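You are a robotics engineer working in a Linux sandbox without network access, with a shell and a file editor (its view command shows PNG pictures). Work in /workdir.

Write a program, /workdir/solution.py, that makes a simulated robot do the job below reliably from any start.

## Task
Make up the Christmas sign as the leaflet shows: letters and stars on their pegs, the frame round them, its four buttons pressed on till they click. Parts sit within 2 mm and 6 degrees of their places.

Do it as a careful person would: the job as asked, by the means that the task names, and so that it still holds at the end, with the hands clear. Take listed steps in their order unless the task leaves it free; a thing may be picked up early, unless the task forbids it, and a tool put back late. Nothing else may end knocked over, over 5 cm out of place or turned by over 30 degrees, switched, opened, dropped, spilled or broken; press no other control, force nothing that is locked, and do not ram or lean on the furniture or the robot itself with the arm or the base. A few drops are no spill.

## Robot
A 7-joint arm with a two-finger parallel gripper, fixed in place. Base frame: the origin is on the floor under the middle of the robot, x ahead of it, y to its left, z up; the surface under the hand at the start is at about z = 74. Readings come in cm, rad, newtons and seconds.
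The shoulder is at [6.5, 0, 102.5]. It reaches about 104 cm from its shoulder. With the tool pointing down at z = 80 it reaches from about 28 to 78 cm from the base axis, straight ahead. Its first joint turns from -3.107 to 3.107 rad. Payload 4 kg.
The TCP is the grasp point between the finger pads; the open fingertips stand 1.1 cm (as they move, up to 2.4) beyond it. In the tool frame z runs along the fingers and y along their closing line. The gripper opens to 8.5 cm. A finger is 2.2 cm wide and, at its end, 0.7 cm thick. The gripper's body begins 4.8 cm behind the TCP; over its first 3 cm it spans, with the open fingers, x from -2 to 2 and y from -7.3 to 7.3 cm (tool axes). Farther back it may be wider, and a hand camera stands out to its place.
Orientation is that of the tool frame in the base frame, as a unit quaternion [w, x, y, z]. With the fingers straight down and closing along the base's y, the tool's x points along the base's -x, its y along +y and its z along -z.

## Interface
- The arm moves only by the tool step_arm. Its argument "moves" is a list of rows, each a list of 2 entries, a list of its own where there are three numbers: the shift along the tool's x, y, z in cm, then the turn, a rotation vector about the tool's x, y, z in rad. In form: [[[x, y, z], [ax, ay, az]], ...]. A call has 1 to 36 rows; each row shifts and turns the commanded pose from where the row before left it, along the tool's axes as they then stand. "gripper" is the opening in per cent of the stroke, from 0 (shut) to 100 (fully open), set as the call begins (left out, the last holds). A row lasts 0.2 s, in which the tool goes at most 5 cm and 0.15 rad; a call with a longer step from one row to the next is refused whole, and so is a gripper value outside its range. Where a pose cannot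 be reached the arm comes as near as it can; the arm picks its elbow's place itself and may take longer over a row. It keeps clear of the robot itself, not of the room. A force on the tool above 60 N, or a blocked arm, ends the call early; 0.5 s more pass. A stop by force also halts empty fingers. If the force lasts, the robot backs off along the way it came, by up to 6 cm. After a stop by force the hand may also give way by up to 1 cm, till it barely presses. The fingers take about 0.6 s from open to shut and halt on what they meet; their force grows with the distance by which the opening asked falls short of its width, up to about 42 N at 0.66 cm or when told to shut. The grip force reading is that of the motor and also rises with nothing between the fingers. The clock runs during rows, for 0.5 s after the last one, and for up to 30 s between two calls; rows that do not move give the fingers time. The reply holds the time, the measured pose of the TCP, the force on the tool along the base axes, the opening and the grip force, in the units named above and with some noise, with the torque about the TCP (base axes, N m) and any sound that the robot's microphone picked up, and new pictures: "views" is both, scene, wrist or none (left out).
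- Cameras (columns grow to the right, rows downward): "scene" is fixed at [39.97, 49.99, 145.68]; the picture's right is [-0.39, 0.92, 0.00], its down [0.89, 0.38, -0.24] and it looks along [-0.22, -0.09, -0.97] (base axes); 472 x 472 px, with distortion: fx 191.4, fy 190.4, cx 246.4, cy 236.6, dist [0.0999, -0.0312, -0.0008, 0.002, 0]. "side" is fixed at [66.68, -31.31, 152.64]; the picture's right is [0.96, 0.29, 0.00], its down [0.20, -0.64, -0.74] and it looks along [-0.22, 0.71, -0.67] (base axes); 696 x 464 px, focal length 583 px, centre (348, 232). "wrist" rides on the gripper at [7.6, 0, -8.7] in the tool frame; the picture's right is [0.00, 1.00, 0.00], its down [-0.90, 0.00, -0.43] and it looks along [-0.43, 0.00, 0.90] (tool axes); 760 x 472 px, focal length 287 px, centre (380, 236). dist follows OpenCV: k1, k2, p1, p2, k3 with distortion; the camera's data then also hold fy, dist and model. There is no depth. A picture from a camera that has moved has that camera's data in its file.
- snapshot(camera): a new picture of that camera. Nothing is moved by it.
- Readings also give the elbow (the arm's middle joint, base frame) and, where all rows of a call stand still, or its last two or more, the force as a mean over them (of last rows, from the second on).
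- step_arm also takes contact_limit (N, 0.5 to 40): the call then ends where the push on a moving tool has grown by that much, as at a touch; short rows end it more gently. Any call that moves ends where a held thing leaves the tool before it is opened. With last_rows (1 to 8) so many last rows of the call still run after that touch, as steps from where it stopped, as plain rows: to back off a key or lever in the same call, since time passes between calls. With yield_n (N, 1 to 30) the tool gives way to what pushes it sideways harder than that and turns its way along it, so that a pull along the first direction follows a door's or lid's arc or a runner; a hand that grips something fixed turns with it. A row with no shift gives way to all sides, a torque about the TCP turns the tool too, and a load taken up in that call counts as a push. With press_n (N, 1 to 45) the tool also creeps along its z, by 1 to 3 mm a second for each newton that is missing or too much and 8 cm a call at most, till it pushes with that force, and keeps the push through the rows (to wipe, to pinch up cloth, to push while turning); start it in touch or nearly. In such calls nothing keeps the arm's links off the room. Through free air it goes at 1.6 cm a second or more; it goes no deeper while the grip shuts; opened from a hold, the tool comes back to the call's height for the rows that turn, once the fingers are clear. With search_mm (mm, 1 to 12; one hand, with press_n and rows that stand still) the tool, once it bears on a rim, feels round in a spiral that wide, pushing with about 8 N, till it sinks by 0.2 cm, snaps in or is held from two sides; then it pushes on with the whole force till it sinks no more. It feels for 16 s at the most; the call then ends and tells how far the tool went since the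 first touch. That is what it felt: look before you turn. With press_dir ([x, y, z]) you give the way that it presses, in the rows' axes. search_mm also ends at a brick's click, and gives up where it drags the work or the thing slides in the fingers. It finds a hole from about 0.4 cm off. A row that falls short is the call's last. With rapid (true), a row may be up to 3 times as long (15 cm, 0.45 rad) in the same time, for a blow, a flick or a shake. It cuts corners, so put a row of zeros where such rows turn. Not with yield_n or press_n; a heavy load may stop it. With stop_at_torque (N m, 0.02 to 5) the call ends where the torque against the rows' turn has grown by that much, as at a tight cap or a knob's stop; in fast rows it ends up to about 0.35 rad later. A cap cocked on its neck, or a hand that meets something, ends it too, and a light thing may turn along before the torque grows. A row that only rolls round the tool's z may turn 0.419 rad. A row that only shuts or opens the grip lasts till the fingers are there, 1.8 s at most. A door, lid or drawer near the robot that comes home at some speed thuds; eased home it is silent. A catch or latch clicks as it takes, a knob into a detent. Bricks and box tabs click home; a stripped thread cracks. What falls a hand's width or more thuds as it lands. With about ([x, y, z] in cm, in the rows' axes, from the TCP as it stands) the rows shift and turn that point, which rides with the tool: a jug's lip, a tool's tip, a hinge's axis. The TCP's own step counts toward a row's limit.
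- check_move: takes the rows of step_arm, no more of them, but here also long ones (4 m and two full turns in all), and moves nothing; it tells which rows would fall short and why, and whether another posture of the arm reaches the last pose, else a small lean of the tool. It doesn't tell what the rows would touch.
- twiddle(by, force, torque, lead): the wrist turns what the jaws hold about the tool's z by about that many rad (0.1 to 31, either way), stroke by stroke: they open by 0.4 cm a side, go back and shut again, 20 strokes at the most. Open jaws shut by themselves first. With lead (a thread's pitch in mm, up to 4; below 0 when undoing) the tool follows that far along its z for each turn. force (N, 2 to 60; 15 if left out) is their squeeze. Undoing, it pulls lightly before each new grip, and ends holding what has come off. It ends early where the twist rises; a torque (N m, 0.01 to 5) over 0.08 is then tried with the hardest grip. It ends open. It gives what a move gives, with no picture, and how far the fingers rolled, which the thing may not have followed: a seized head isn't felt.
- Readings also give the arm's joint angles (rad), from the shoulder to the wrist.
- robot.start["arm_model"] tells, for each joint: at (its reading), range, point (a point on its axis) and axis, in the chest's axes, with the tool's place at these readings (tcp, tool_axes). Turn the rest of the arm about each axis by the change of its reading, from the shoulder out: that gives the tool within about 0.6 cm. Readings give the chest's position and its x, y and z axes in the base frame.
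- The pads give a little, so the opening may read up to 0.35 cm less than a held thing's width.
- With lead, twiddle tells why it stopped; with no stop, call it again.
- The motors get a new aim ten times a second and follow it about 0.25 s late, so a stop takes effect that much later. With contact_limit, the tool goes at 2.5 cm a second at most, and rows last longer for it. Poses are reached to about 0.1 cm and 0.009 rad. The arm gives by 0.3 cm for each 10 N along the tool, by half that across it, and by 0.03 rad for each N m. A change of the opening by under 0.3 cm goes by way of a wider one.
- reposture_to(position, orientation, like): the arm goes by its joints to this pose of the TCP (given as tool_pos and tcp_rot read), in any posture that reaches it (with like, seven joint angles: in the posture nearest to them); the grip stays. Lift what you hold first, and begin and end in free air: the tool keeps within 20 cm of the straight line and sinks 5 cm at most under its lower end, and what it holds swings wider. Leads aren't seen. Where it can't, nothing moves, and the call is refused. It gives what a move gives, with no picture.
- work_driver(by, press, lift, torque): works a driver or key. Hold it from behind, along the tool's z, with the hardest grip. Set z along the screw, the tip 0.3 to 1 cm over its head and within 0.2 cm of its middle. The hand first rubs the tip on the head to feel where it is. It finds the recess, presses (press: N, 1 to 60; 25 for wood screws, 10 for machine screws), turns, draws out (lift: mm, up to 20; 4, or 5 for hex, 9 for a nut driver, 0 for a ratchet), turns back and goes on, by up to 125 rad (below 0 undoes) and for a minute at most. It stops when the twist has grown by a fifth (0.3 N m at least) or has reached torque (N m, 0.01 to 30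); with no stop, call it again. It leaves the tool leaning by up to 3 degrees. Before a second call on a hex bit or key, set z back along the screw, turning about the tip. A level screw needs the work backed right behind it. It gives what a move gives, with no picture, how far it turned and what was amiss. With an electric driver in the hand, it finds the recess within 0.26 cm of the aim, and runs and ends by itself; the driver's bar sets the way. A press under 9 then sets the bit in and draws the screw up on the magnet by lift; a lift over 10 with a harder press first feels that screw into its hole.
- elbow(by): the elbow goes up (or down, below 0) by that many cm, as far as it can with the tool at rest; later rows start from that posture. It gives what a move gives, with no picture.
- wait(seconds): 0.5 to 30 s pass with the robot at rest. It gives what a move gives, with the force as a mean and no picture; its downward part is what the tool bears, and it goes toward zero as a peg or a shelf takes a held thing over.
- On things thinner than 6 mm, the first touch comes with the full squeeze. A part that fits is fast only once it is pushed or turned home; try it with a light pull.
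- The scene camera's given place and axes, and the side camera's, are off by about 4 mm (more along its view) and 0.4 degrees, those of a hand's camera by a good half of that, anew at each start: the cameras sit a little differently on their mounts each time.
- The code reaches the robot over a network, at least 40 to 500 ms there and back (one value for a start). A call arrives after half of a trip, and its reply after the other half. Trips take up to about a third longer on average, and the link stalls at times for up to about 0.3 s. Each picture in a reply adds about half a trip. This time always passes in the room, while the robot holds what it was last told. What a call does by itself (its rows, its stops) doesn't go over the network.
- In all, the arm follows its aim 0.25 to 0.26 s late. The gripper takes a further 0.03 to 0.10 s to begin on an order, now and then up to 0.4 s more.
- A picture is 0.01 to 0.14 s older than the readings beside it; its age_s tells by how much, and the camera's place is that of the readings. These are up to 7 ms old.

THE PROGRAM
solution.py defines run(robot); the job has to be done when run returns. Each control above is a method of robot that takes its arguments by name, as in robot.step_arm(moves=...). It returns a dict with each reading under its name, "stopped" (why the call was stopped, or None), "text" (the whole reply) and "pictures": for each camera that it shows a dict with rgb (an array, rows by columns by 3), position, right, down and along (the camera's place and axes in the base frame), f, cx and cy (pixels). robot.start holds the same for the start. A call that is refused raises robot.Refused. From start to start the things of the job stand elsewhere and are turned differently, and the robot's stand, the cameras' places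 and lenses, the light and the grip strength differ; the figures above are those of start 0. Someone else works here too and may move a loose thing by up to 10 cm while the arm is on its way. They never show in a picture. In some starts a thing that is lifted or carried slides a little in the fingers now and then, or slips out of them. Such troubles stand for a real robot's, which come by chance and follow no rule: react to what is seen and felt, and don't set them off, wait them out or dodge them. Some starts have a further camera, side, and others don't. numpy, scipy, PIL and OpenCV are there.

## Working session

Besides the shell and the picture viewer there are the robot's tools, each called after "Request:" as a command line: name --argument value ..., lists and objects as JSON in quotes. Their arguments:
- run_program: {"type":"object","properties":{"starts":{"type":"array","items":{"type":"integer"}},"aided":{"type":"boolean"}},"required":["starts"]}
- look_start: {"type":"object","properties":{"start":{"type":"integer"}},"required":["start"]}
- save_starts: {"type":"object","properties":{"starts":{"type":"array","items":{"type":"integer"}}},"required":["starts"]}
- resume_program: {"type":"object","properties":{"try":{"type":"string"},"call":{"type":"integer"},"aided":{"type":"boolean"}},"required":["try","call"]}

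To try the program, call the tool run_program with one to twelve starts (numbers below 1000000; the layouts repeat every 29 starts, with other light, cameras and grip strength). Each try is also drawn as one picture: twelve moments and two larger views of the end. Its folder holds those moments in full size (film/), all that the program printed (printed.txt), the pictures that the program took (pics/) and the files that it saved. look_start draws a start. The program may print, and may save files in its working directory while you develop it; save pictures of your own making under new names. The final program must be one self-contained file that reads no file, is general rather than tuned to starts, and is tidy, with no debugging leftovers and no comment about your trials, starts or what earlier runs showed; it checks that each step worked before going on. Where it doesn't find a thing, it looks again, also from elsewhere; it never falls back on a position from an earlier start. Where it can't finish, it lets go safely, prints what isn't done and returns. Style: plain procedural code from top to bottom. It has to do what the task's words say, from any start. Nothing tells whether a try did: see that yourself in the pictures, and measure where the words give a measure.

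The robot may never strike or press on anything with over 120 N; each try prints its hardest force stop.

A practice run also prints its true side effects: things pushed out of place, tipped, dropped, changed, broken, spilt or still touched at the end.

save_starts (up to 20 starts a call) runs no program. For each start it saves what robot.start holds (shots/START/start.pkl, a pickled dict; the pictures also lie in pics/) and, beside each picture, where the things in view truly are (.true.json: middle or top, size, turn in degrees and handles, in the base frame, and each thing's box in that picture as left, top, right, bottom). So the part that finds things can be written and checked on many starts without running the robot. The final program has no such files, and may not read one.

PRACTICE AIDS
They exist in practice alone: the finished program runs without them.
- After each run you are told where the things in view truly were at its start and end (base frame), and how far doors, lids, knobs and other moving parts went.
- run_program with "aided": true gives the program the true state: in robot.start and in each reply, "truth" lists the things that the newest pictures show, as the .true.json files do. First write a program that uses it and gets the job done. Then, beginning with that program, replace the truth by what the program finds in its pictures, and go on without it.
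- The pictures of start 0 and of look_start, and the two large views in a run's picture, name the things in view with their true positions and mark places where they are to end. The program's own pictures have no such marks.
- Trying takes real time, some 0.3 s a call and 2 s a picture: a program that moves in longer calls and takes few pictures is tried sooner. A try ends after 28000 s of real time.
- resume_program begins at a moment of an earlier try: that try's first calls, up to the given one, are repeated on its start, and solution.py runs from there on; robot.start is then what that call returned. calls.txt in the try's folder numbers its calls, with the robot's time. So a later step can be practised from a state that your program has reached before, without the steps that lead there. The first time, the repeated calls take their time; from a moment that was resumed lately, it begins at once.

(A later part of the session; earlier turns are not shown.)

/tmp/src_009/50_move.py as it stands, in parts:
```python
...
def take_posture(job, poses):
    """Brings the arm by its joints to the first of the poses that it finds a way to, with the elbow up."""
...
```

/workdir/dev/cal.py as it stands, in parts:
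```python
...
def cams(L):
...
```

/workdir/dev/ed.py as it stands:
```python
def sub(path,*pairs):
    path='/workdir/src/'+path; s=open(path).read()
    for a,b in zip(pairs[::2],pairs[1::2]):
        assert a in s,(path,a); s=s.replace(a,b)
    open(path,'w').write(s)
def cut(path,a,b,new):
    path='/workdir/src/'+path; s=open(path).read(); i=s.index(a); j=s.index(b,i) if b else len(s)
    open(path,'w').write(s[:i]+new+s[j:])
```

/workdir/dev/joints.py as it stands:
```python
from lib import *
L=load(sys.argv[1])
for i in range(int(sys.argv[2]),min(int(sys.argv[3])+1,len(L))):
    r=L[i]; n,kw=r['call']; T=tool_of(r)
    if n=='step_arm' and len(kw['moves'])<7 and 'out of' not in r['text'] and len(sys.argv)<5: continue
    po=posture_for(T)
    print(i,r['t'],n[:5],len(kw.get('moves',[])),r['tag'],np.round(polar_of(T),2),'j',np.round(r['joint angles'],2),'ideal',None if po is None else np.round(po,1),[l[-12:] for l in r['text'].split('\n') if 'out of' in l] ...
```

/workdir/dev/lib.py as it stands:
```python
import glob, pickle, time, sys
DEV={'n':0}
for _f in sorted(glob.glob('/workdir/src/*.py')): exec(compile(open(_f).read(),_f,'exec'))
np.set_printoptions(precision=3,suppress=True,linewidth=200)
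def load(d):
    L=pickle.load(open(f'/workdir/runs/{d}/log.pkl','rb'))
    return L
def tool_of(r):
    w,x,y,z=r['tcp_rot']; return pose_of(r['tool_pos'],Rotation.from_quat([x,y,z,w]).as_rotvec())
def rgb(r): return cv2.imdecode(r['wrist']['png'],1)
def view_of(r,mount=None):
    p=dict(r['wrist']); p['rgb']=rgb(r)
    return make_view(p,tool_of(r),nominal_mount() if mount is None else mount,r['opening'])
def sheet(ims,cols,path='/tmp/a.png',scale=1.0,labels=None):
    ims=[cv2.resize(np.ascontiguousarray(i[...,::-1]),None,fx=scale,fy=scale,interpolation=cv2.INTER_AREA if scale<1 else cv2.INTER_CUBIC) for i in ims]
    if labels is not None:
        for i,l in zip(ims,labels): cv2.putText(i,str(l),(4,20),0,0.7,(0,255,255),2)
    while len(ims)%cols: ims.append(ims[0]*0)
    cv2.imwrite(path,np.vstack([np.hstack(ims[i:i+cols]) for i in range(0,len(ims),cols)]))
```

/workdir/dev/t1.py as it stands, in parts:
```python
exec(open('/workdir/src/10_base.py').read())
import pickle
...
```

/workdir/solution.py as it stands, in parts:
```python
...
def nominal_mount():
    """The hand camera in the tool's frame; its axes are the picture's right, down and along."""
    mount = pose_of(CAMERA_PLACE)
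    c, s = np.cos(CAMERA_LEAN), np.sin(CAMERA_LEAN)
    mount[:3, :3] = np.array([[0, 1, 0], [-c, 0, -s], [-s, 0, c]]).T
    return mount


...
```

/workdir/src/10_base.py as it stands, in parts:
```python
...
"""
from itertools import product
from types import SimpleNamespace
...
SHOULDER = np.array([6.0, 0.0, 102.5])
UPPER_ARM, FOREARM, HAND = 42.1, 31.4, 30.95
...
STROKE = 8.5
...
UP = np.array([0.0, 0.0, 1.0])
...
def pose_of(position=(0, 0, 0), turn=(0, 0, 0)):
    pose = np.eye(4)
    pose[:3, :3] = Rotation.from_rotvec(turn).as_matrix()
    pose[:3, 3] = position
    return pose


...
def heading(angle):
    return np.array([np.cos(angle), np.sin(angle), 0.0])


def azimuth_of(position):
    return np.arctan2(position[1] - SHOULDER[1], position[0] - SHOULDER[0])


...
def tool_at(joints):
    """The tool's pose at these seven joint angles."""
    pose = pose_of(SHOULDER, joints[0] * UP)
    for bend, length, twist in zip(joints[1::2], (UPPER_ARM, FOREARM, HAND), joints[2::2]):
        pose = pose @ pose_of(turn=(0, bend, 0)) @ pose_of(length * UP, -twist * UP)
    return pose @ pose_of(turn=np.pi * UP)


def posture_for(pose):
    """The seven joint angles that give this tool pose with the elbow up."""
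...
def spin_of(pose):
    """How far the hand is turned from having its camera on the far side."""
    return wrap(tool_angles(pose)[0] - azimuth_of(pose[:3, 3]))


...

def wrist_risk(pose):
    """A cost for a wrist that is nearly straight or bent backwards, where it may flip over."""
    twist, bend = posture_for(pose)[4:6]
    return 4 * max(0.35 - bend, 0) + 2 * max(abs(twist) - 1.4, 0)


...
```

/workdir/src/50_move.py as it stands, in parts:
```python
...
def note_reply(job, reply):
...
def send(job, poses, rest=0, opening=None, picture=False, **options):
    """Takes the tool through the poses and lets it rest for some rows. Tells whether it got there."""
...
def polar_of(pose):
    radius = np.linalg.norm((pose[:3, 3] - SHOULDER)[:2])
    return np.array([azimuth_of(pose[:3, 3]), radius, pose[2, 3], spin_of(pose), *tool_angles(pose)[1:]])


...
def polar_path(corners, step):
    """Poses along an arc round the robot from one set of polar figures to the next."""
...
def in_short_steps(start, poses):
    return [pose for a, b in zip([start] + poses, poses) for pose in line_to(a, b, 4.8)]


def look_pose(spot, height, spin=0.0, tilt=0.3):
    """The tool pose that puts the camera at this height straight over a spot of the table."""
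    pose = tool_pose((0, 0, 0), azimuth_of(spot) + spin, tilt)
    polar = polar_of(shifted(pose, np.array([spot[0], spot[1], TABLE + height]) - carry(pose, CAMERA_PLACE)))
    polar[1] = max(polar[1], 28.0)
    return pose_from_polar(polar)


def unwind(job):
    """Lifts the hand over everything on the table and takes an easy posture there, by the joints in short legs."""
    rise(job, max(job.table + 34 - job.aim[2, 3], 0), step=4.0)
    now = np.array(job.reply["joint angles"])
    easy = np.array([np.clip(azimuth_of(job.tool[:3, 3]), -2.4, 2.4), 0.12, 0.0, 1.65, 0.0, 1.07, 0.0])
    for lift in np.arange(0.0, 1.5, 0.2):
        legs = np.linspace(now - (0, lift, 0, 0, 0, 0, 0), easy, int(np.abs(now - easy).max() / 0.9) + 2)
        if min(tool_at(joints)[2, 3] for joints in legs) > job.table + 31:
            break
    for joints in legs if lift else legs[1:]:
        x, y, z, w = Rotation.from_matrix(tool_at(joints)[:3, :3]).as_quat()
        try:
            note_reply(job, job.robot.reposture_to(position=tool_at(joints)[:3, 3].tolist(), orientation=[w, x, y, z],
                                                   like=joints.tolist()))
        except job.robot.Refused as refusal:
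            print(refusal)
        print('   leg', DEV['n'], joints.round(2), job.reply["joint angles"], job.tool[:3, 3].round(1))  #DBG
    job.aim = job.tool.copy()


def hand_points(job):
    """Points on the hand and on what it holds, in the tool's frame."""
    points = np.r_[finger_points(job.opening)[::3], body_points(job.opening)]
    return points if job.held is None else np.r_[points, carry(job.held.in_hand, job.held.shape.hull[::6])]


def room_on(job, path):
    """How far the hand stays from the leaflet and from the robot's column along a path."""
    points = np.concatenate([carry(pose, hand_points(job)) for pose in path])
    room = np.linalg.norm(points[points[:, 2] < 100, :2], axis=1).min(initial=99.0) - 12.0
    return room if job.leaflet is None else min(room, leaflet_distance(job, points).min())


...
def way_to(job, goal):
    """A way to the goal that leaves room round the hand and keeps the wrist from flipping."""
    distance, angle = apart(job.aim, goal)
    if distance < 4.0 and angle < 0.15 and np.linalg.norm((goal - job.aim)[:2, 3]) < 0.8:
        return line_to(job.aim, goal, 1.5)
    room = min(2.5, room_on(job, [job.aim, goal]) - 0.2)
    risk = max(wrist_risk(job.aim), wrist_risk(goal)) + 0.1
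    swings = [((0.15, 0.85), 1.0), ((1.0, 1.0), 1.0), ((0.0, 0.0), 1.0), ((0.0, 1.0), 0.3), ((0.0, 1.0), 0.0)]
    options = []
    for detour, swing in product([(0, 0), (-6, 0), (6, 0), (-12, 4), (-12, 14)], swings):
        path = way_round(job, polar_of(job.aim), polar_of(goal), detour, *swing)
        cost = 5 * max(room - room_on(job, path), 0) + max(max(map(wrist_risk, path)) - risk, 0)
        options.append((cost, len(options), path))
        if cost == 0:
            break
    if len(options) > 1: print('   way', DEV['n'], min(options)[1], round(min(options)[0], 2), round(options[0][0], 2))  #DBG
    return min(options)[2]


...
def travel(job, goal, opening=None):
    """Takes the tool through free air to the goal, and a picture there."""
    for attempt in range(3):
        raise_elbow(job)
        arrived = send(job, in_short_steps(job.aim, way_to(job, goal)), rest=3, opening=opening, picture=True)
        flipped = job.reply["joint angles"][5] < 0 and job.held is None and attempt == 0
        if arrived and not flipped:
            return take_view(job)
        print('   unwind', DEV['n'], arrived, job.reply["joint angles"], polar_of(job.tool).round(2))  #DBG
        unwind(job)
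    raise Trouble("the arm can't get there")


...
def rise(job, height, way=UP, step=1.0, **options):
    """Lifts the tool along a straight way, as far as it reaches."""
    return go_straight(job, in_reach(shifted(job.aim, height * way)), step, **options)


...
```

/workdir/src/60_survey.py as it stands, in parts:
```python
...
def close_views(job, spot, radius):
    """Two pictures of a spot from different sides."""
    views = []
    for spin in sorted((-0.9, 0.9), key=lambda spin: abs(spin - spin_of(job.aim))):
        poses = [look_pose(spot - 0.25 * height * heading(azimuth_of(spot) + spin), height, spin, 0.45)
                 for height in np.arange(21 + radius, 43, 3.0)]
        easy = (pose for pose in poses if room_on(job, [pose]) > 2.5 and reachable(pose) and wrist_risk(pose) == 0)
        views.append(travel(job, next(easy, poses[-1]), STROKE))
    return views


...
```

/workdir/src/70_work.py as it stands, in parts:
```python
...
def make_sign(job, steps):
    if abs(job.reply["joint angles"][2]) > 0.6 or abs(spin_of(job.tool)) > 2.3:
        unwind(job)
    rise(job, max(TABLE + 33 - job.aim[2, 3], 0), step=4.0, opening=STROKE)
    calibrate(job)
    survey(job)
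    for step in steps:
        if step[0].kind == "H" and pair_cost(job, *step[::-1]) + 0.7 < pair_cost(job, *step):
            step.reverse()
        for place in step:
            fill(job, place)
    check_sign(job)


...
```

```bash
cd /workdir/dev && cat > /tmp/e3.py <<'E'
from ed import *
cut('10_base.py','def wrist_risk(pose):',None,'''def flip_risk(pose):
    """A cost for a wrist that is nearly straight or an upper arm nearly upright: there the joints may flip over."""
    _, lean, _, _, twist, bend, _ = posture_for(pose)
    return 4 * max(0.35 - bend, 0) + 2 * max(abs(twist) - 1.4, 0) + 3 * max(0.2 - lean, 0)


def strain(pose):
    return 0.12 * spin_of(pose) ** 2 + flip_risk(pose)


''')
cut('50_move.py','def unwind(job):','def hand_points(job):','''def take_posture(job, goal):
    """Brings the arm by its joints to these angles in short legs, leaving out any that the robot refuses."""
    now = np.array(job.reply["joint angles"])
    for joints in np.linspace(now, goal, int(np.abs(now - goal).max() / 0.8) + 2)[1:]:
        pose = tool_at(joints)
        x, y, z, w = Rotation.from_matrix(pose[:3, :3]).as_quat()
        with suppress(job.robot.Refused):
            note_reply(job, job.robot.reposture_to(position=pose[:3, 3].tolist(), orientation=[w, x, y, z],
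                                                   like=joints.tolist()))
        print('   leg', DEV['n'], joints.round(2), np.abs(job.reply["joint angles"] - joints).max().round(1), job.tool[:3, 3].round(1))  #DBG
    job.aim = job.tool.copy()


def unwind(job):
    """Lifts the hand over everything on the table and takes an easy posture there, by way of an upright upper arm."""
    rise(job, max(job.table + 34 - job.aim[2, 3], 0), step=4.0)
    azimuth, joints = np.clip(azimuth_of(job.tool[:3, 3]), -2.4, 2.4), job.reply["joint angles"]
    take_posture(job, [joints[0], 0.0, joints[2], 1.8, *joints[4:]])
    take_posture(job, [azimuth, 0.3, 0.0, 1.45, 0.0, 1.1, 0.0])


def has_flipped(job):
    joints = job.reply["joint angles"]
    return joints[5] < 0 or abs(joints[0] - posture_for(job.tool)[0]) > 1.4


''')
sub('50_move.py','wrist_risk','flip_risk','keeps the wrist from flipping','keeps the joints from flipping',
'''        flipped = job.reply["joint angles"][5] < 0 and job.held is None and attempt == 0
        if arrived and not flipped:
''','''        if arrived and (attempt or job.held is not None or not has_flipped(job)):
''')
sub('10_base.py','from itertools import product','from contextlib import suppress\nfrom itertools import product')
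cut('60_survey.py','        poses = [look_pose(spot - 0.25 * height','    return views','''        poses = [look_pose(spot + (0.2 - tilt) * height * heading(azimuth_of(spot) + spin), height, spin, tilt)
                 for height in np.arange(21 + radius, 43, 3.0) for tilt in (0.45, 0.2, 0.0)]
        best = min(poses, key=lambda pose: 5 * max(2.5 - room_on(job, [pose]), 0) + flip_risk(pose))
        views.append(travel(job, best, STROKE))
''')
sub('70_work.py','if abs(job.reply["joint angles"][2]) > 0.6 or abs(spin_of(job.tool)) > 2.3:','if has_flipped(job) or abs(job.reply["joint angles"][2]) > 0.6 or abs(spin_of(job.tool)) > 2.3:')
E
PYTHONPATH=.:$PYTHONPATH python3 /tmp/e3.py; cat > /tmp/t3.py <<'E'
from lib import *
S=[pickle.load(open(f,'rb'))['joint angles'] for f in sorted(glob.glob('/workdir/shots/*/start.pkl'))]
S=[s for s in S if abs(s[2])>0.6 or abs(spin_of(tool_at(np.array(s))))>2.3]
print(len(S)); S=S[:6]
S+=[[1.24,1.41,1.8,1.28,1.66,-1.82,-3.06],[1.3,1.4,2.43,1.45,1.65,-2.05,-3.06],[-1.56,-0.986,-1.527,0.667,1.93,-2.046,-2.63],[-1.07,-1.4,-0.65,2.21,-0.96,1.7,0.36],[1.274,1.005,2.222,1.799,2.129,-2.047,-3.061]]
for s in S:
    s=np.array(s); T=tool_at(s); r=np.array([s[0],0,s[2],1.8,*s[4:]]); e=np.array([azimuth_of(T[:3,3]),0.3,0,1.45,0,1.1,0])
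    P=np.array([polar_of(tool_at(j))[:3] for j in np.r_[np.linspace(s,r,10),np.linspace(r,e,10)]])
    print(s.round(1),P[0].round(1),P.min(0).round(1),P.max(0).round(1))
job=SimpleNamespace(leaflet=None,held=None,opening=8.5)
for rad in (26,30,35,40,45,50):
  for radius in (0.8,3,14):
    spot=SHOULDER*(1,1,0)+(rad,0,74); spin=0.9
    c=[(h,t) for h in np.arange(21+radius,43,3.0) for t in (0.45,0.2,0.0)]
    poses=[look_pose(spot+(0.2-t)*h*heading(spin),h,spin,t) for h,t in c]
    k=min(range(len(c)),key=lambda k:5*max(2.5-room_on(job,[poses[k]]),0)+flip_risk(poses[k]))
    print(rad,radius,np.round(c[k],1),round(flip_risk(poses[k]),2),np.round(posture_for(poses[k]),1),end=' | ')
  print()
E
PYTHONPATH=.:$PYTHONPATH python3 /tmp/t3.py; dev=1; cd ..; dev/log.sh 010_start12 | grep -v leg | cut -c1-110 | sed -n '1,200p' | awk 'NR<=14 || /cost|short strip:/' | head -50
```

```text
15
[ 0.7  0.3 -0.1  1.6  0.   1.2  2.4] [  0.8  41.5 100.3] [  0.8  35.1 100.3] [  0.8  52.2 107.6]
[-0.6  0.4 -1.1  1.6  0.4  1.4  2.6] [  0.1  41.2 104.6] [  0.1  31.5 104.6] [  0.2  52.2 108.8]
[-0.4  0.6 -0.9  1.4  0.5  1.4  2.6] [ 0.1 49.3 99.9] [ 0.1 33.5 99.9] [  0.1  52.2 110.1]
[ 0.8  0.2 -0.   1.6  0.   1.4  2.3] [  0.8  37.7 107.4] [  0.8  29.1 106.6] [  0.8  52.2 107.5]
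[ 0.3  0.5 -0.4  1.2  0.2  1.5  2.5] [  0.5  49.5 105.4] [  0.5  27.7 105.4] [  0.5  52.2 107.5]
[-0.7  0.4 -1.4  1.6  0.4  1.5  2.5] [  0.2  37.5 108.5] [  0.2  28.5 107.4] [  0.3  52.2 109.2]
[ 1.2  1.4  1.8  1.3  1.7 -1.8 -3.1] [ 0.7 57.8 86.5] [ 0.3 37.4 86.5] [  0.7  67.7 145. ]
[ 1.3  1.4  2.4  1.4  1.6 -2.  -3.1] [  0.7  53.  104.9] [ -0.1  31.8 104.9] [  0.7  67.5 148.6]
[-1.6 -1.  -1.5  0.7  1.9 -2.  -2.6] [  1.2  58.5 109.1] [  0.7  29.6 107.5] [  1.2  68.6 145.8]
[-1.1 -1.4 -0.6  2.2 -1.   1.7  0.4] [ 0.9 29.7 98.5] [ 0.4 29.7 98.5] [  0.9  52.2 121.2]
[ 1.3  1.   2.2  1.8  2.1 -2.  -3.1] [  0.5  35.9 106.6] [  0.1  26.9 106.6] [  0.5  67.8 142.5]
26 0.8 [21.8  0.4] 0 [-0.8  0.3  0.   2.5 -1.   0.5  2.5] | 26 3 [24.   0.4] 0 [-0.8  0.3  0.   2.5 -0.9  0.6  2.3] | 26 14 [35.  0.] 0.63 [-0.  -0.   0.   2.   0.   1.1  1.1] | 
30 0.8 [21.8  0.4] 0 [-0.8  0.3  0.   2.5 -1.   0.5  2.5] | 30 3 [24.   0.4] 0 [-0.8  0.3  0.   2.5 -0.9  0.6  2.3] | 30 14 [35.  0.] 0.44 [-0.   0.1  0.   2.   0.   1.1  1.1] | 
35 0.8 [21.8  0.4] 0 [-0.7  0.4  0.   2.4 -1.   0.5  2.4] | 35 3 [24.   0.4] 0 [-0.7  0.3  0.   2.4 -0.9  0.6  2.2] | 35 14 [35.  0.] 0.11 [-0.   0.2  0.   1.8  0.   1.2  1.1] | 
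40 0.8 [21.8  0.4] 0 [-0.6  0.4  0.   2.3 -1.   0.5  2.2] | 40 3 [24.   0.4] 0 [-0.6  0.3  0.   2.3 -0.9  0.6  2.1] | 40 14 [35.  0.] 0 [-0.   0.3  0.   1.7  0.   1.2  1. ] | 
45 0.8 [21.8  0.4] 0 [-0.5  0.5  0.   2.2 -0.9  0.6  2.1] | 45 3 [24.   0.4] 0 [-0.5  0.4  0.   2.2 -0.8  0.6  2. ] | 45 14 [35.   0.2] 0 [-0.2  0.3  0.   1.8 -0.2  1.   1.2] | 
50 0.8 [21.8  0.4] 0 [-0.4  0.5  0.   2.  -0.8  0.6  1.9] | 50 3 [24.   0.4] 0 [-0.4  0.5  0.   2.  -0.8  0.6  1.9] | 50 14 [35.   0.4] 0 [-0.5  0.3  0.   1.9 -0.5  0.9  1.6] | 
== 010_start12
FLIP [0.075, 0.658, -0.571, 1.862, 2.56, -0.705, -1.23]
brown long strip t 133.0 cost 0.7 grip [3.7 0.  2.7] [ 0. -0.  0.] [ 0.1  0.7 -0.6  1.9  2
   unwind 19 True [1.363, 0.548, 0.096, 2.072, 3.042, -0.525, -1.99] [ 1.29 37.69 80.22  1.05 -0.    0.  ]
it found no way there; nothing moved
it found no way there; nothing moved
it found no way there; nothing moved
it found no way there; nothing moved
   stop 28 None True [-0.1  0.8 -1.2]
   resync 28 0.13 0.175
brown long strip: DROPPED ON PURPOSE
   unwind 31 True [1.763, 0.576, 1.92, 2.224, 2.239, -1.524, -0.745] [ 0.89 30.68 97.85  0.99  0.45  0.  ]
   stop 38 None True [-1.4  0.1 -0.1]
   resync 38 2.7 0.202
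brown long strip t 211.0 cost 0.8 grip [3.7 0.  2.7] [ 0. -0.  0.] [ 1.  -0.1 -0.7  1.9  0
brown short strip t 305.5 cost 0.2 grip [0.  0.  2.7] [ 0. -0.  0.] [ 1.3  0.6  0.4  1.8 -
brown short strip: DROPPED ON PURPOSE
brown short strip t 370.5 cost 0.2 grip [0.  0.  2.7] [ 0. -0.  0.] [-0.5  0.7 -0.9  1.6  
brown short strip: the part slipped out of the fingers
brown short strip t 442.2 cost 4.1 grip [-2.5  0.   3.5] [ 3.14 -0.    0.  ] [ 1.4  0.8  0.4  1.4 -0.4  1.  -0
brown short strip: the fingers didn't close on the part
brown short strip t 495.6 cost 3.9 grip [2.5 0.  3.5] [ 3.14 -0.    0.  ] [-0.5  0.7 -0.8 
brown short strip: the fingers didn't close on the part
brown short strip: no such part is in sight and within reach
brown short strip t 771.7 cost 4.1 grip [-5.   0.   3.5] [ 3.14 -0.    0.  ] [-0.6  0.7 -1.   1.6  0.3  0.8  0
brown short strip: the fingers didn't close on the part
brown short strip t 823.7 cost 4.4 grip [5.  0.  3.5] [ 3.14 -0.    0.  ] [-0.5  0.6 -0.8  1.6  0.1  0.8  1. ]
brown short strip: the fingers didn't close on the part
brown short strip t 878.1 cost 4.5 grip [-2.8  0.   3.6] [ 3.14 -0.15  0.  ] [-0.5  0.7 -0.8  1.6  0.1  0.8  1
brown short strip: the fingers didn't close on the part
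brown short strip t 1080.0 cost 4.3 grip [0.  0.  3.5] [ 3.14 -0.    0.  ] [-0.5  0.7 -0.9  1.7  0.2  0.8  0.9
brown short strip: the fingers didn't close on the part
brown short strip t 1214.8 cost 6.7 grip [2.5 0.  3.5] [ 3.14 -0.    0.  ] [-0.5  0.7 -0.9  1.7  0.2  0.8  0.9
brown short strip: the fingers didn't close on the part
brown short strip t 1261.6 cost 6.9 grip [-5.   0.   3.5] [ 3.14 -0.    0.  ] [-0.5  0.7 -0.8  1.6  0.1  0.8  
brown short strip: the fingers didn't close on the part
brown short strip t 1391.9 cost 7.0 grip [5.  0.  3.5] [ 3.14 -0.    0.  ] [-0.5  0.7 -0.9  1.6  0.2  0.8  0.9
brown short strip: the fingers didn't close on the part
brown short strip t 1523.5 cost 7.0 grip [0.  0.  3.5] [ 3.14 -0.    0.  ] [-0.5  0.7 -0.8  1.7  0.1  0.8  1. 
brown short strip: the fingers didn't close on the part
brown short strip t 1577.8 cost 7.3 grip [-3.1  0.   3.7] [ 3.14 -0.3   0.  ] [-0.6  0.7 -1.   1.6  0.3  0.8  
brown short strip: the fingers didn't close on the part
brown short strip: no such part is in sight and within reach
```

```bash
cd /workdir/dev && cat > /tmp/t4.py <<'E'
from lib import *
import re,json
def links(j):
    P=[]; pose=pose_of(SHOULDER,j[0]*UP)
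    for b,l,t in zip(j[1::2],(UPPER_ARM,FOREARM,HAND),j[2::2]):
        a=pose[:3,3]; pose=pose@pose_of(turn=(0,b,0))@pose_of(l*UP,-t*UP); P+=list(np.linspace(a,pose[:3,3],8))
    return np.array(P)
for s in (5,12,7):
    d=f'010_start{s}'; L=load(d)
    st=pickle.load(open(f'/workdir/shots/{s}/start.pkl','rb'))['pictures']; cams={k:np.array(v['position']) for k,v in st.items() if k!='wrist'}
    print(s,cams); ref=False
    for l in open(f'/workdir/runs/{d}/dbg.txt'):
        if 'no way' in l: ref=True
        if l.startswith('   leg'):
            v=[float(x) for x in re.findall(r'-?\d+\.?\d*',l)]; n=int(v[0]); j=np.array(v[1:8]); a=np.array(L[n if ref else n-1]['joint angles'])
            P=np.concatenate([links(q) for q in np.linspace(a,j,8)]); T=tool_at(j)
            if ref or s==12 and n<60: print('REF' if ref else 'ok ',n,j.round(1),T[:3,3].round(0),'tool z',T[:3,2].round(1),[np.linalg.norm(P-c,axis=1).min().round(0) for c in cams.values()])
            ref=False
E
PYTHONPATH=.:$PYTHONPATH python3 /tmp/t4.py | sed 's/np.float64//g' | cut -c1-150 | head -50
```

```text
5 {'scene': array([  5.02,  64.92, 145.7 ]), 'side': array([-28.48,  41.9 , 162.38])}
REF 144 [-0.8 -0.7 -1.2  0.9  1.4 -1.3 -2. ] [ -2.  68. 146.] tool z [-0.1  0.9 -0.3] [(5.0), (30.0)]
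REF 144 [-0.2 -0.4 -0.8  1.2  1.  -0.5 -1.3] [  8.  44. 181.] tool z [0.1 0.8 0.6] [(5.0), (26.0)]
REF 144 [ 0.6 -0.2 -0.4  1.4  0.5  0.3 -0.7] [ 39.  43. 156.] tool z [0.7 0.7 0.1] [(5.0), (27.0)]
REF 144 [1.3 0.1 0.  1.6 0.  1.1 0. ] [ 20.  43. 109.] tool z [ 0.1  0.3 -1. ] [(11.0), (29.0)]
REF 158 [-1.  -0.4 -1.7  1.4  1.7 -0.9 -1.2] [ 23.  64. 138.] tool z [ 0.1  1.  -0.3] [(19.0), (44.0)]
REF 158 [-0.3 -0.2 -1.1  1.5  1.1 -0.2 -0.8] [ 31.  53. 157.] tool z [0.4 0.9 0.2] [(18.0), (44.0)]
12 {'scene': array([ 40.01, -49.91, 145.72]), 'side': array([ 47.9 , -35.88, 147.48])}
REF 20 [ 2.   0.5  1.4  1.6  1.9 -1.  -1. ] [ 23.  59. 113.] tool z [ 0.   0.7 -0.7] [(74.0), (70.0)]
REF 20 [ 1.8  0.4  0.9  1.6  1.2 -0.3 -0.6] [ 35.  65. 124.] tool z [ 0.4  0.9 -0.3] [(72.0), (67.0)]
REF 20 [ 1.5  0.3  0.5  1.6  0.6  0.4 -0.3] [ 40.  55. 117.] tool z [ 0.6  0.6 -0.5] [(68.0), (62.0)]
REF 20 [1.3 0.1 0.  1.6 0.  1.1 0. ] [ 18.  43. 109.] tool z [ 0.1  0.3 -1. ] [(64.0), (58.0)]
ok  33 [ 1.6  0.5  1.6  1.9  1.8 -1.1 -0.7] [ 47.  35. 112.] tool z [ 0.4  0.7 -0.6] [(62.0), (51.0)]
ok  34 [ 1.4  0.4  1.1  1.8  1.2 -0.4 -0.4] [ 62.  36. 120.] tool z [ 0.8  0.5 -0.3] [(65.0), (53.0)]
ok  35 [ 1.1  0.2  0.5  1.7  0.6  0.4 -0.2] [ 60.  31. 114.] tool z [ 0.8  0.2 -0.6] [(66.0), (58.0)]
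ok  36 [0.9 0.1 0.  1.6 0.  1.1 0. ] [ 34.  35. 109.] tool z [ 0.2  0.2 -1. ] [(62.0), (56.0)]
ok  40 [1.4 0.1 0.  1.6 0.  1.1 0. ] [ 14.  44. 109.] tool z [ 0.1  0.3 -1. ] [(59.0), (55.0)]
REF 42 [ 0.2  0.1 -2.   1.9  0.7  1.4 -1.8] [  9.  33. 110.] tool z [ 0.5  0.3 -0.8] [(57.0), (49.0)]
ok  43 [ 0.6  0.1 -1.3  1.8  0.5  1.3 -1.2] [  8.  35. 107.] tool z [ 0.3  0.2 -0.9] [(57.0), (49.0)]
ok  44 [ 1.   0.1 -0.7  1.7  0.2  1.2 -0.6] [  8.  39. 106.] tool z [ 0.1  0.2 -1. ] [(61.0), (55.0)]
REF 44 [1.5 0.1 0.  1.6 0.  1.1 0. ] [ 10.  45. 109.] tool z [ 0.   0.3 -1. ] [(63.0), (56.0)]
REF 47 [ 0.6 -0.3 -1.3  2.2  0.6  1.  -1.8] [  9.  32. 107.] tool z [ 0.6  0.4 -0.7] [(60.0), (55.0)]
ok  48 [ 1.1 -0.1 -0.6  1.9  0.3  1.  -0.9] [  9.  37. 109.] tool z [ 0.3  0.3 -0.9] [(59.0), (55.0)]
REF 48 [1.5 0.1 0.  1.6 0.  1.1 0. ] [ 10.  45. 109.] tool z [ 0.   0.3 -1. ] [(59.0), (55.0)]
7 {'scene': array([  5.06,  64.94, 145.71]), 'side': array([-21.42,  65.37, 138.42])}
```

```bash
cd /workdir && ls runs/010_start12/film | head -20; python3 -c "
import cv2,glob
f=sorted(glob.glob('runs/010_start12/film/*'))
a=[cv2.imread(x) for x in (f[0],f[1])]+[cv2.imread(x) for x in sorted(glob.glob('shots/12/pics/*s*e.png'))]
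import numpy as np
cv2.imwrite('/tmp/a.png',np.hstack([cv2.resize(x,None,fx=330/x.shape[0],fy=330/x.shape[0],interpolation=cv2.INTER_AREA) for x in a]))"; cd dev; python3 joints.py 010_start12 19 21 a | cut -c1-150
```

```text
00_0s.png
01_39s.png
02_143s.png
03_207s.png
04_293s.png
05_415s.png
06_641s.png
07_886s.png
08_1097s.png
09_1287s.png
10_1587s.png
11_1831s.png
19 138.8 step_ 12 pregrasp [ 1.29 37.69 80.22  1.05 -0.    0.  ] j [ 1.36  0.55  0.1   2.07  3.04 -0.52 -1.99] ideal [1.3 0.6 0.  2.1 0.  0.5 1.1] []
20 142.9 step_ 7 pregrasp [  1.29  37.46 108.03   1.06  -0.    -0.  ] j [ 2.31  0.68  1.86  1.61  2.48 -1.71 -1.28] ideal [1.3 0.2 0.  1.6 0.  1.4 1.1
21 143.9 elbow 0 pregrasp [  1.29  37.46 108.02   1.05  -0.     0.  ] j [ 2.3   0.68  1.85  1.61  2.48 -1.71 -1.28] ideal [1.3 0.2 0.  1.6 0.  1.4 1.1
```

View /tmp/a.png

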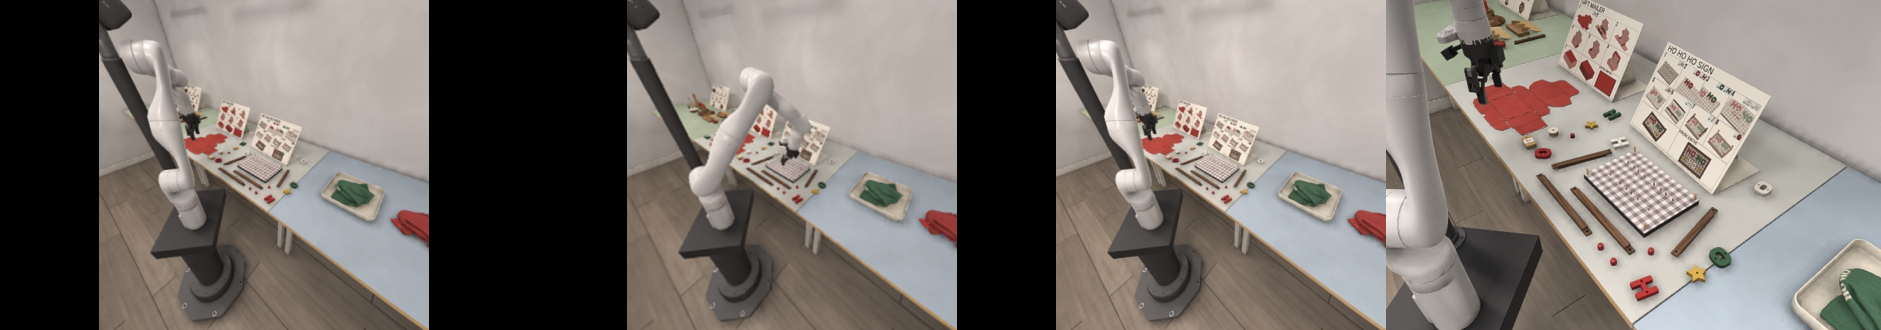

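```bash
cd /workdir && python3 - <<'E'
import cv2,glob,pickle
import numpy as np
seen={}
for f in sorted(glob.glob('shots/*/start.pkl'),key=lambda f:int(f.split('/')[1])):
    s=pickle.load(open(f,'rb')); p=s['pictures']['scene']
    seen.setdefault(tuple(int(x) for x in np.round(np.array(p['position'])/5)*5),[]).append(int(f.split('/')[1]))
print(seen)
a=[cv2.imread(f'shots/{i}/pics/'+[x.split('/')[-1] for x in glob.glob(f'shots/{i}/pics/*scene.png')][0]) for i in (12,0,5,3,15,24)]
a=[cv2.resize(x,(472,472)) for x in a]
cv2.imwrite('/tmp/a.png',np.vstack([np.hstack(a[:3]),np.hstack(a[3:])]))
E
```

```text
{(40, 50, 145): [0, 20], (40, 65, 145): [1], (40, 65, 130): [2], (5, 65, 130): [3], (20, -65, 130): [4], (5, 65, 145): [5, 7, 11], (40, -50, 145): [6, 12, 28], (20, -65, 145): [8, 15], (20, -50, 145): [9, 24], (40, -65, 130): [10, 18], (40, -50, 130): [13, 22, 23], (20, 65, 130): [14], (20, -50, 130): [16, 27], (40, -65, 145): [17, 21], (5, 50, 130): [19], (20, 65, 145): [25, 26]}
```

View /tmp/a.png

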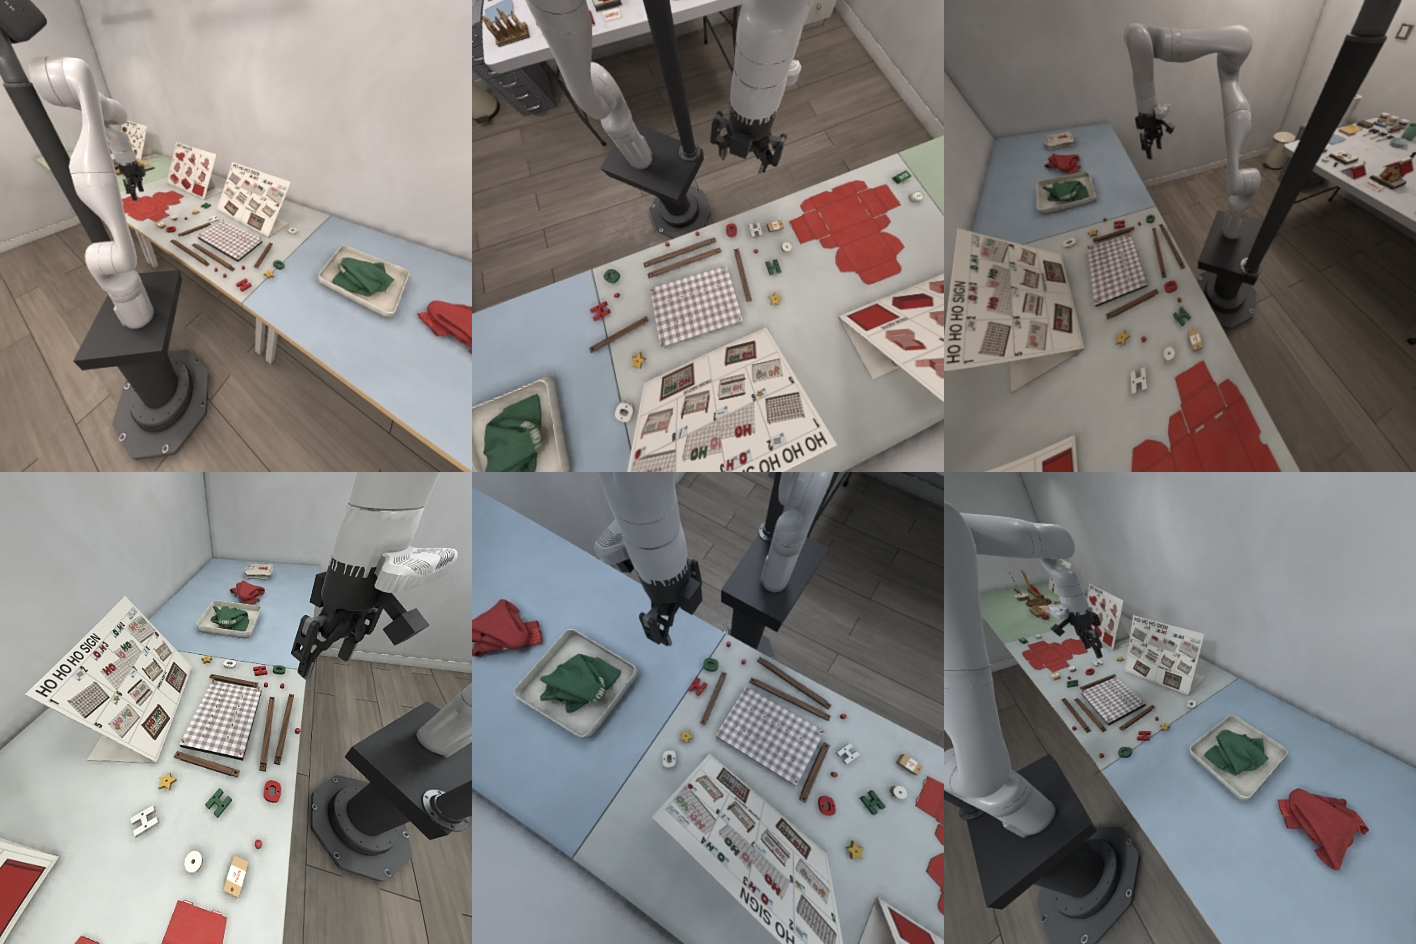

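```bash
cd /workdir && cat src/1*.py src/2*.py src/3*.py src/4*.py src/5*.py > solution.py && cat >> solution.py <<'E'
DEV={'n':0}
def run(robot):
    import sys
    sys.stdout=open('dbg.txt','w',buffering=1)
    job=SimpleNamespace(robot=robot,mount=nominal_mount(),table=74.,leaflet=None,held=None,sounds='')
    note_reply(job,robot.start); job.aim=job.tool.copy()
    for rad,z,spin,tilt in ((50,103.5,0,0.3),(34,103.5,0,0.3),(50,88,0.9,0.45),(50,88,-0.9,0.45),(45,82,0,0),(70,84,0,0)):
        take_posture(job,[1.0,0.3,0,1.45,0,1.1,0])
        send(job,in_short_steps(job.aim,polar_path([polar_of(job.aim),np.array([1.0,min(rad,55),z,spin,tilt,0])],4)),rest=1)
        print('---',rad,z,spin,tilt)
        for az in (1.3,1.5,1.7,1.9,2.1):
            ok=send(job,in_short_steps(job.aim,polar_path([polar_of(job.aim),np.array([az,rad if az>1.4 else min(rad,55),z,spin,tilt,0])],4)),rest=2)
            print(az,ok,polar_of(job.tool)[:3].round(2),np.round(job.reply['joint angles'],1),[l[:150] for l in job.reply['text'].split('\n') if 'out of' in l])
            if not ok: break
        send(job,in_short_steps(job.aim,polar_path([polar_of(job.aim),np.array([1.5,50,z+4,spin,tilt,0]),np.array([1.0,50,106,0,0.3,0])],4)),rest=1)
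E
```

```text
(no output)
```

Request:
run_program --starts '[7]'

```text
start 7: the program ran to its end; ended at 115 s after 50 calls; force stops 0; side effects: none; picture: runs/012_start7/film.png
truly, at the start (base frame, cm): gingham peg board middle [52.5, 34.0, 75.9], turned -46.0 degrees; thick red h middle [67.2, 13.7, 74.6], turned 126.0 degrees; thick red o middle [25.8, 39.9, 74.6], turned 141.0 degrees; thick green h middle [47.0, 59.5, 74.6], turned -18.0 degrees; thick green o middle [60.3, 1.5, 74.6], turned -79.0 degrees; thick white h middle [25.8, 50.0, 74.6], turned 139.0 degrees; thick white o middle [75.8, 14.6, 74.6], turned 53.0 degrees; thick star middle [39.7, 65.5, 74.6], turned -133.0 degrees; thick star middle [79.0, 27.3, 74.6], turned 105.0 degrees; long frame strip middle [38.5, 19.8, 74.6], turned -41.0 degrees; short frame strip middle [37.1, 49.1, 74.6], turned 34.0 degrees; long frame strip middle [41.7, 25.8, 74.6], turned -45.0 degrees; short frame strip middle [64.3, 21.3, 74.6], turned 48.0 degrees; corner button middle [25.4, 30.2, 74.7], turned 56.0 degrees; corner button middle [60.6, 10.5, 74.7], turned 82.0 degrees; corner button middle [20.3, 47.3, 74.7], turned -63.0 degrees
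truly, at the end (base frame, cm): gingham peg board middle [52.5, 34.0, 75.9], turned -46.0 degrees; thick red h middle [67.2, 13.7, 74.6], turned 126.0 degrees; thick red o middle [25.8, 39.9, 74.6], turned 141.0 degrees; thick green h middle [47.0, 59.5, 74.6], turned -18.0 degrees; thick green o middle [60.3, 1.5, 74.6], turned -79.0 degrees; thick white h middle [25.8, 50.0, 74.6], turned 139.0 degrees; thick white o middle [75.8, 14.6, 74.6], turned 53.0 degrees; thick star middle [39.7, 65.5, 74.6], turned -133.0 degrees; thick star middle [79.0, 27.3, 74.6], turned 105.0 degrees; long frame strip middle [38.5, 19.8, 74.6], turned -41.0 degrees; short frame strip middle [37.1, 49.1, 74.6], turned 34.0 degrees; long frame strip middle [41.7, 25.8, 74.6], turned -45.0 degrees; short frame strip middle [64.3, 21.3, 74.6], turned 48.0 degrees; corner button middle [25.4, 30.2, 74.7], turned 56.0 degrees; corner button middle [60.6, 10.5, 74.7], turned 82.0 degrees; corner button middle [20.3, 47.3, 74.7], turned -63.0 degrees
```

```bash
cd /workdir && grep -v "leg\|resync" runs/012_start7/dbg.txt | cut -c1-230
```

```text
--- 50 103.5 0 0.3
1.3 True [  1.3   50.02 103.37] [ 1.2  0.3 -0.2  1.6  0.1  0.9 -0.1] []
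1.5 True [  1.5   50.07 103.42] [ 1.3  0.3 -0.3  1.6  0.1  0.9 -0.1] []
1.7 True [  1.7   49.95 103.29] [ 1.4  0.3 -0.3  1.6  0.1  0.9 -0.1] []
1.9 True [  1.9   50.   103.35] [ 1.5  0.3 -0.6  1.6  0.2  1.  -0.2] []
2.1 True [  2.1   50.12 103.32] [ 1.4  0.4 -1.   1.6  0.5  1.  -0.5] []
--- 34 103.5 0 0.3
1.3 True [  1.3   34.03 103.56] [ 1.1 -0.1 -0.2  2.  -0.   0.9  0.1] []
1.5 True [  1.5   33.89 103.54] [ 1.1 -0.1 -0.3  2.  -0.1  0.9  0.1] []
1.7 True [  1.7   33.92 103.48] [ 1.2 -0.1 -0.4  2.  -0.1  0.9  0.1] []
   stop 0 None True [-1.1  0.2  0. ]
1.9 False [  1.84  33.89 103.48] [ 1.3 -0.1 -0.5  2.  -0.1  0.9  0.1] ["out of reach, approached as far as the arm can: row 2 (row 2: the arm would meet the robot's body; short by 2.0 cm and 0.052 rad)"]
--- 50 88 0.9 0.45
1.3 True [ 1.3  49.9  87.91] [ 0.7  0.6 -0.5  1.8 -0.2  0.6  1.3] []
1.5 True [ 1.5  49.87 87.97] [ 0.9  0.6 -0.5  1.8 -0.2  0.6  1.2] []
1.7 True [ 1.7  49.89 87.98] [ 1.1  0.6 -0.6  1.8 -0.1  0.6  1.2] []
1.9 True [ 1.9  49.8  87.85] [ 1.2  0.6 -0.6  1.8 -0.1  0.6  1.2] []
2.1 True [ 2.1  49.95 87.88] [ 1.4  0.6 -0.6  1.8 -0.1  0.6  1.1] []
--- 50 88 -0.9 0.45
1.3 True [ 1.3  49.93 88.1 ] [ 1.7  0.5  0.2  1.9  0.5  0.6 -1.5] []
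1.5 True [ 1.5  49.97 88.11] [ 1.7  0.5 -0.1  1.9  0.7  0.7 -1.7] []
1.7 True [ 1.7  50.07 88.07] [ 1.7  0.6 -0.3  1.8  0.9  0.8 -1.8] []
1.9 True [ 1.9  50.02 88.19] [ 1.7  0.6 -0.6  1.8  1.1  0.9 -2. ] []
2.1 True [ 2.1  49.92 88.23] [ 1.8  0.7 -0.8  1.8  1.2  1.1 -2. ] []
--- 45 82 0 0
1.3 True [ 1.3  45.13 81.98] [ 1.2  0.6 -0.1  1.8  0.1  0.7 -0.1] []
1.5 True [ 1.5  45.23 82.  ] [ 1.4  0.6 -0.1  1.8  0.1  0.7 -0.1] []
1.7 True [ 1.7  45.26 81.97] [ 1.6  0.6 -0.2  1.8  0.2  0.7 -0.2] []
1.9 True [ 1.9  45.23 81.84] [ 1.7  0.6 -0.2  1.8  0.2  0.7 -0.2] []
2.1 True [ 2.1  45.22 81.88] [ 1.8  0.7 -0.4  1.8  0.4  0.8 -0.4] []
--- 70 84 0 0
1.3 True [ 1.3  54.87 84.01] [ 1.2  0.8 -0.1  1.4  0.1  1.  -0. ] []
1.5 True [ 1.5  69.78 84.04] [ 1.5  1.2 -0.1  0.5  0.1  1.4 -0. ] []
1.7 True [ 1.7  69.81 84.03] [ 1.7  1.2 -0.1  0.5  0.1  1.4 -0. ] []
1.9 True [ 1.9  69.84 84.14] [ 1.9  1.2 -0.2  0.5  0.1  1.5 -0. ] []
2.1 True [ 2.1  69.71 84.02] [ 2.1  1.2 -0.2  0.5  0.2  1.4 -0.1] []
```

```bash
cd /workdir && grep -E "cost|found|slipped|DROPPED|thud|verify|close on" runs/010_start12/dbg.txt | sed -n '8,24p' | cut -c1-90; cd dev; python3 - <<'E'
from lib import *
ims=[]
for d,ids in (('010_start3',(79,80,99)),('010_start7',(88,89,114))):
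    L=load(d); ims+=[rgb(L[i]) for i in ids]
sheet(ims,3,scale=0.66)
E
```

```text
it found no way there; nothing moved
it found no way there; nothing moved
it found no way there; nothing moved
brown long strip t 211.0 cost 0.8 grip [3.7 0.  2.7] [ 0. -0.  0.] [ 1.  -0.1 -0.7  1.9  0
   verify 67 0.99 [0.04 0.01 0.18] [ 0.    -0.006  0.003]
   found 71 False [20.31 35.04 74.  ] 0.0 0.97
brown long strip t 263.9 cost 0.7 grip [3.7 0.  2.7] [ 0. -0.  0.] [ 2.1 -0.2  1.5  2.2 -0
   verify 88 0.95 [0.06 0.05 0.13] [-0.001 -0.002  0.   ]
brown short strip t 305.5 cost 0.2 grip [0.  0.  2.7] [ 0. -0.  0.] [ 1.3  0.6  0.4  1.8 -
   heard 96 thud
brown short strip: DROPPED ON PURPOSE
   found 98 False [60.31 24.33 74.  ] 0.0 0.52
   found 106 1.8 [42.1   1.87 74.  ] 0.0 0.62
brown short strip t 370.5 cost 0.2 grip [0.  0.  2.7] [ 0. -0.  0.] [-0.5  0.7 -0.9  1.6  
brown short strip: the part slipped out of the fingers
   found 116 False [19.91 51.79 74.  ] 0.0 1.0
brown short strip t 403.0 cost 0.2 grip [0.  0.  2.7] [ 0. -0.  0.] [ 0.1  0.8 -1.2  1.8  
```

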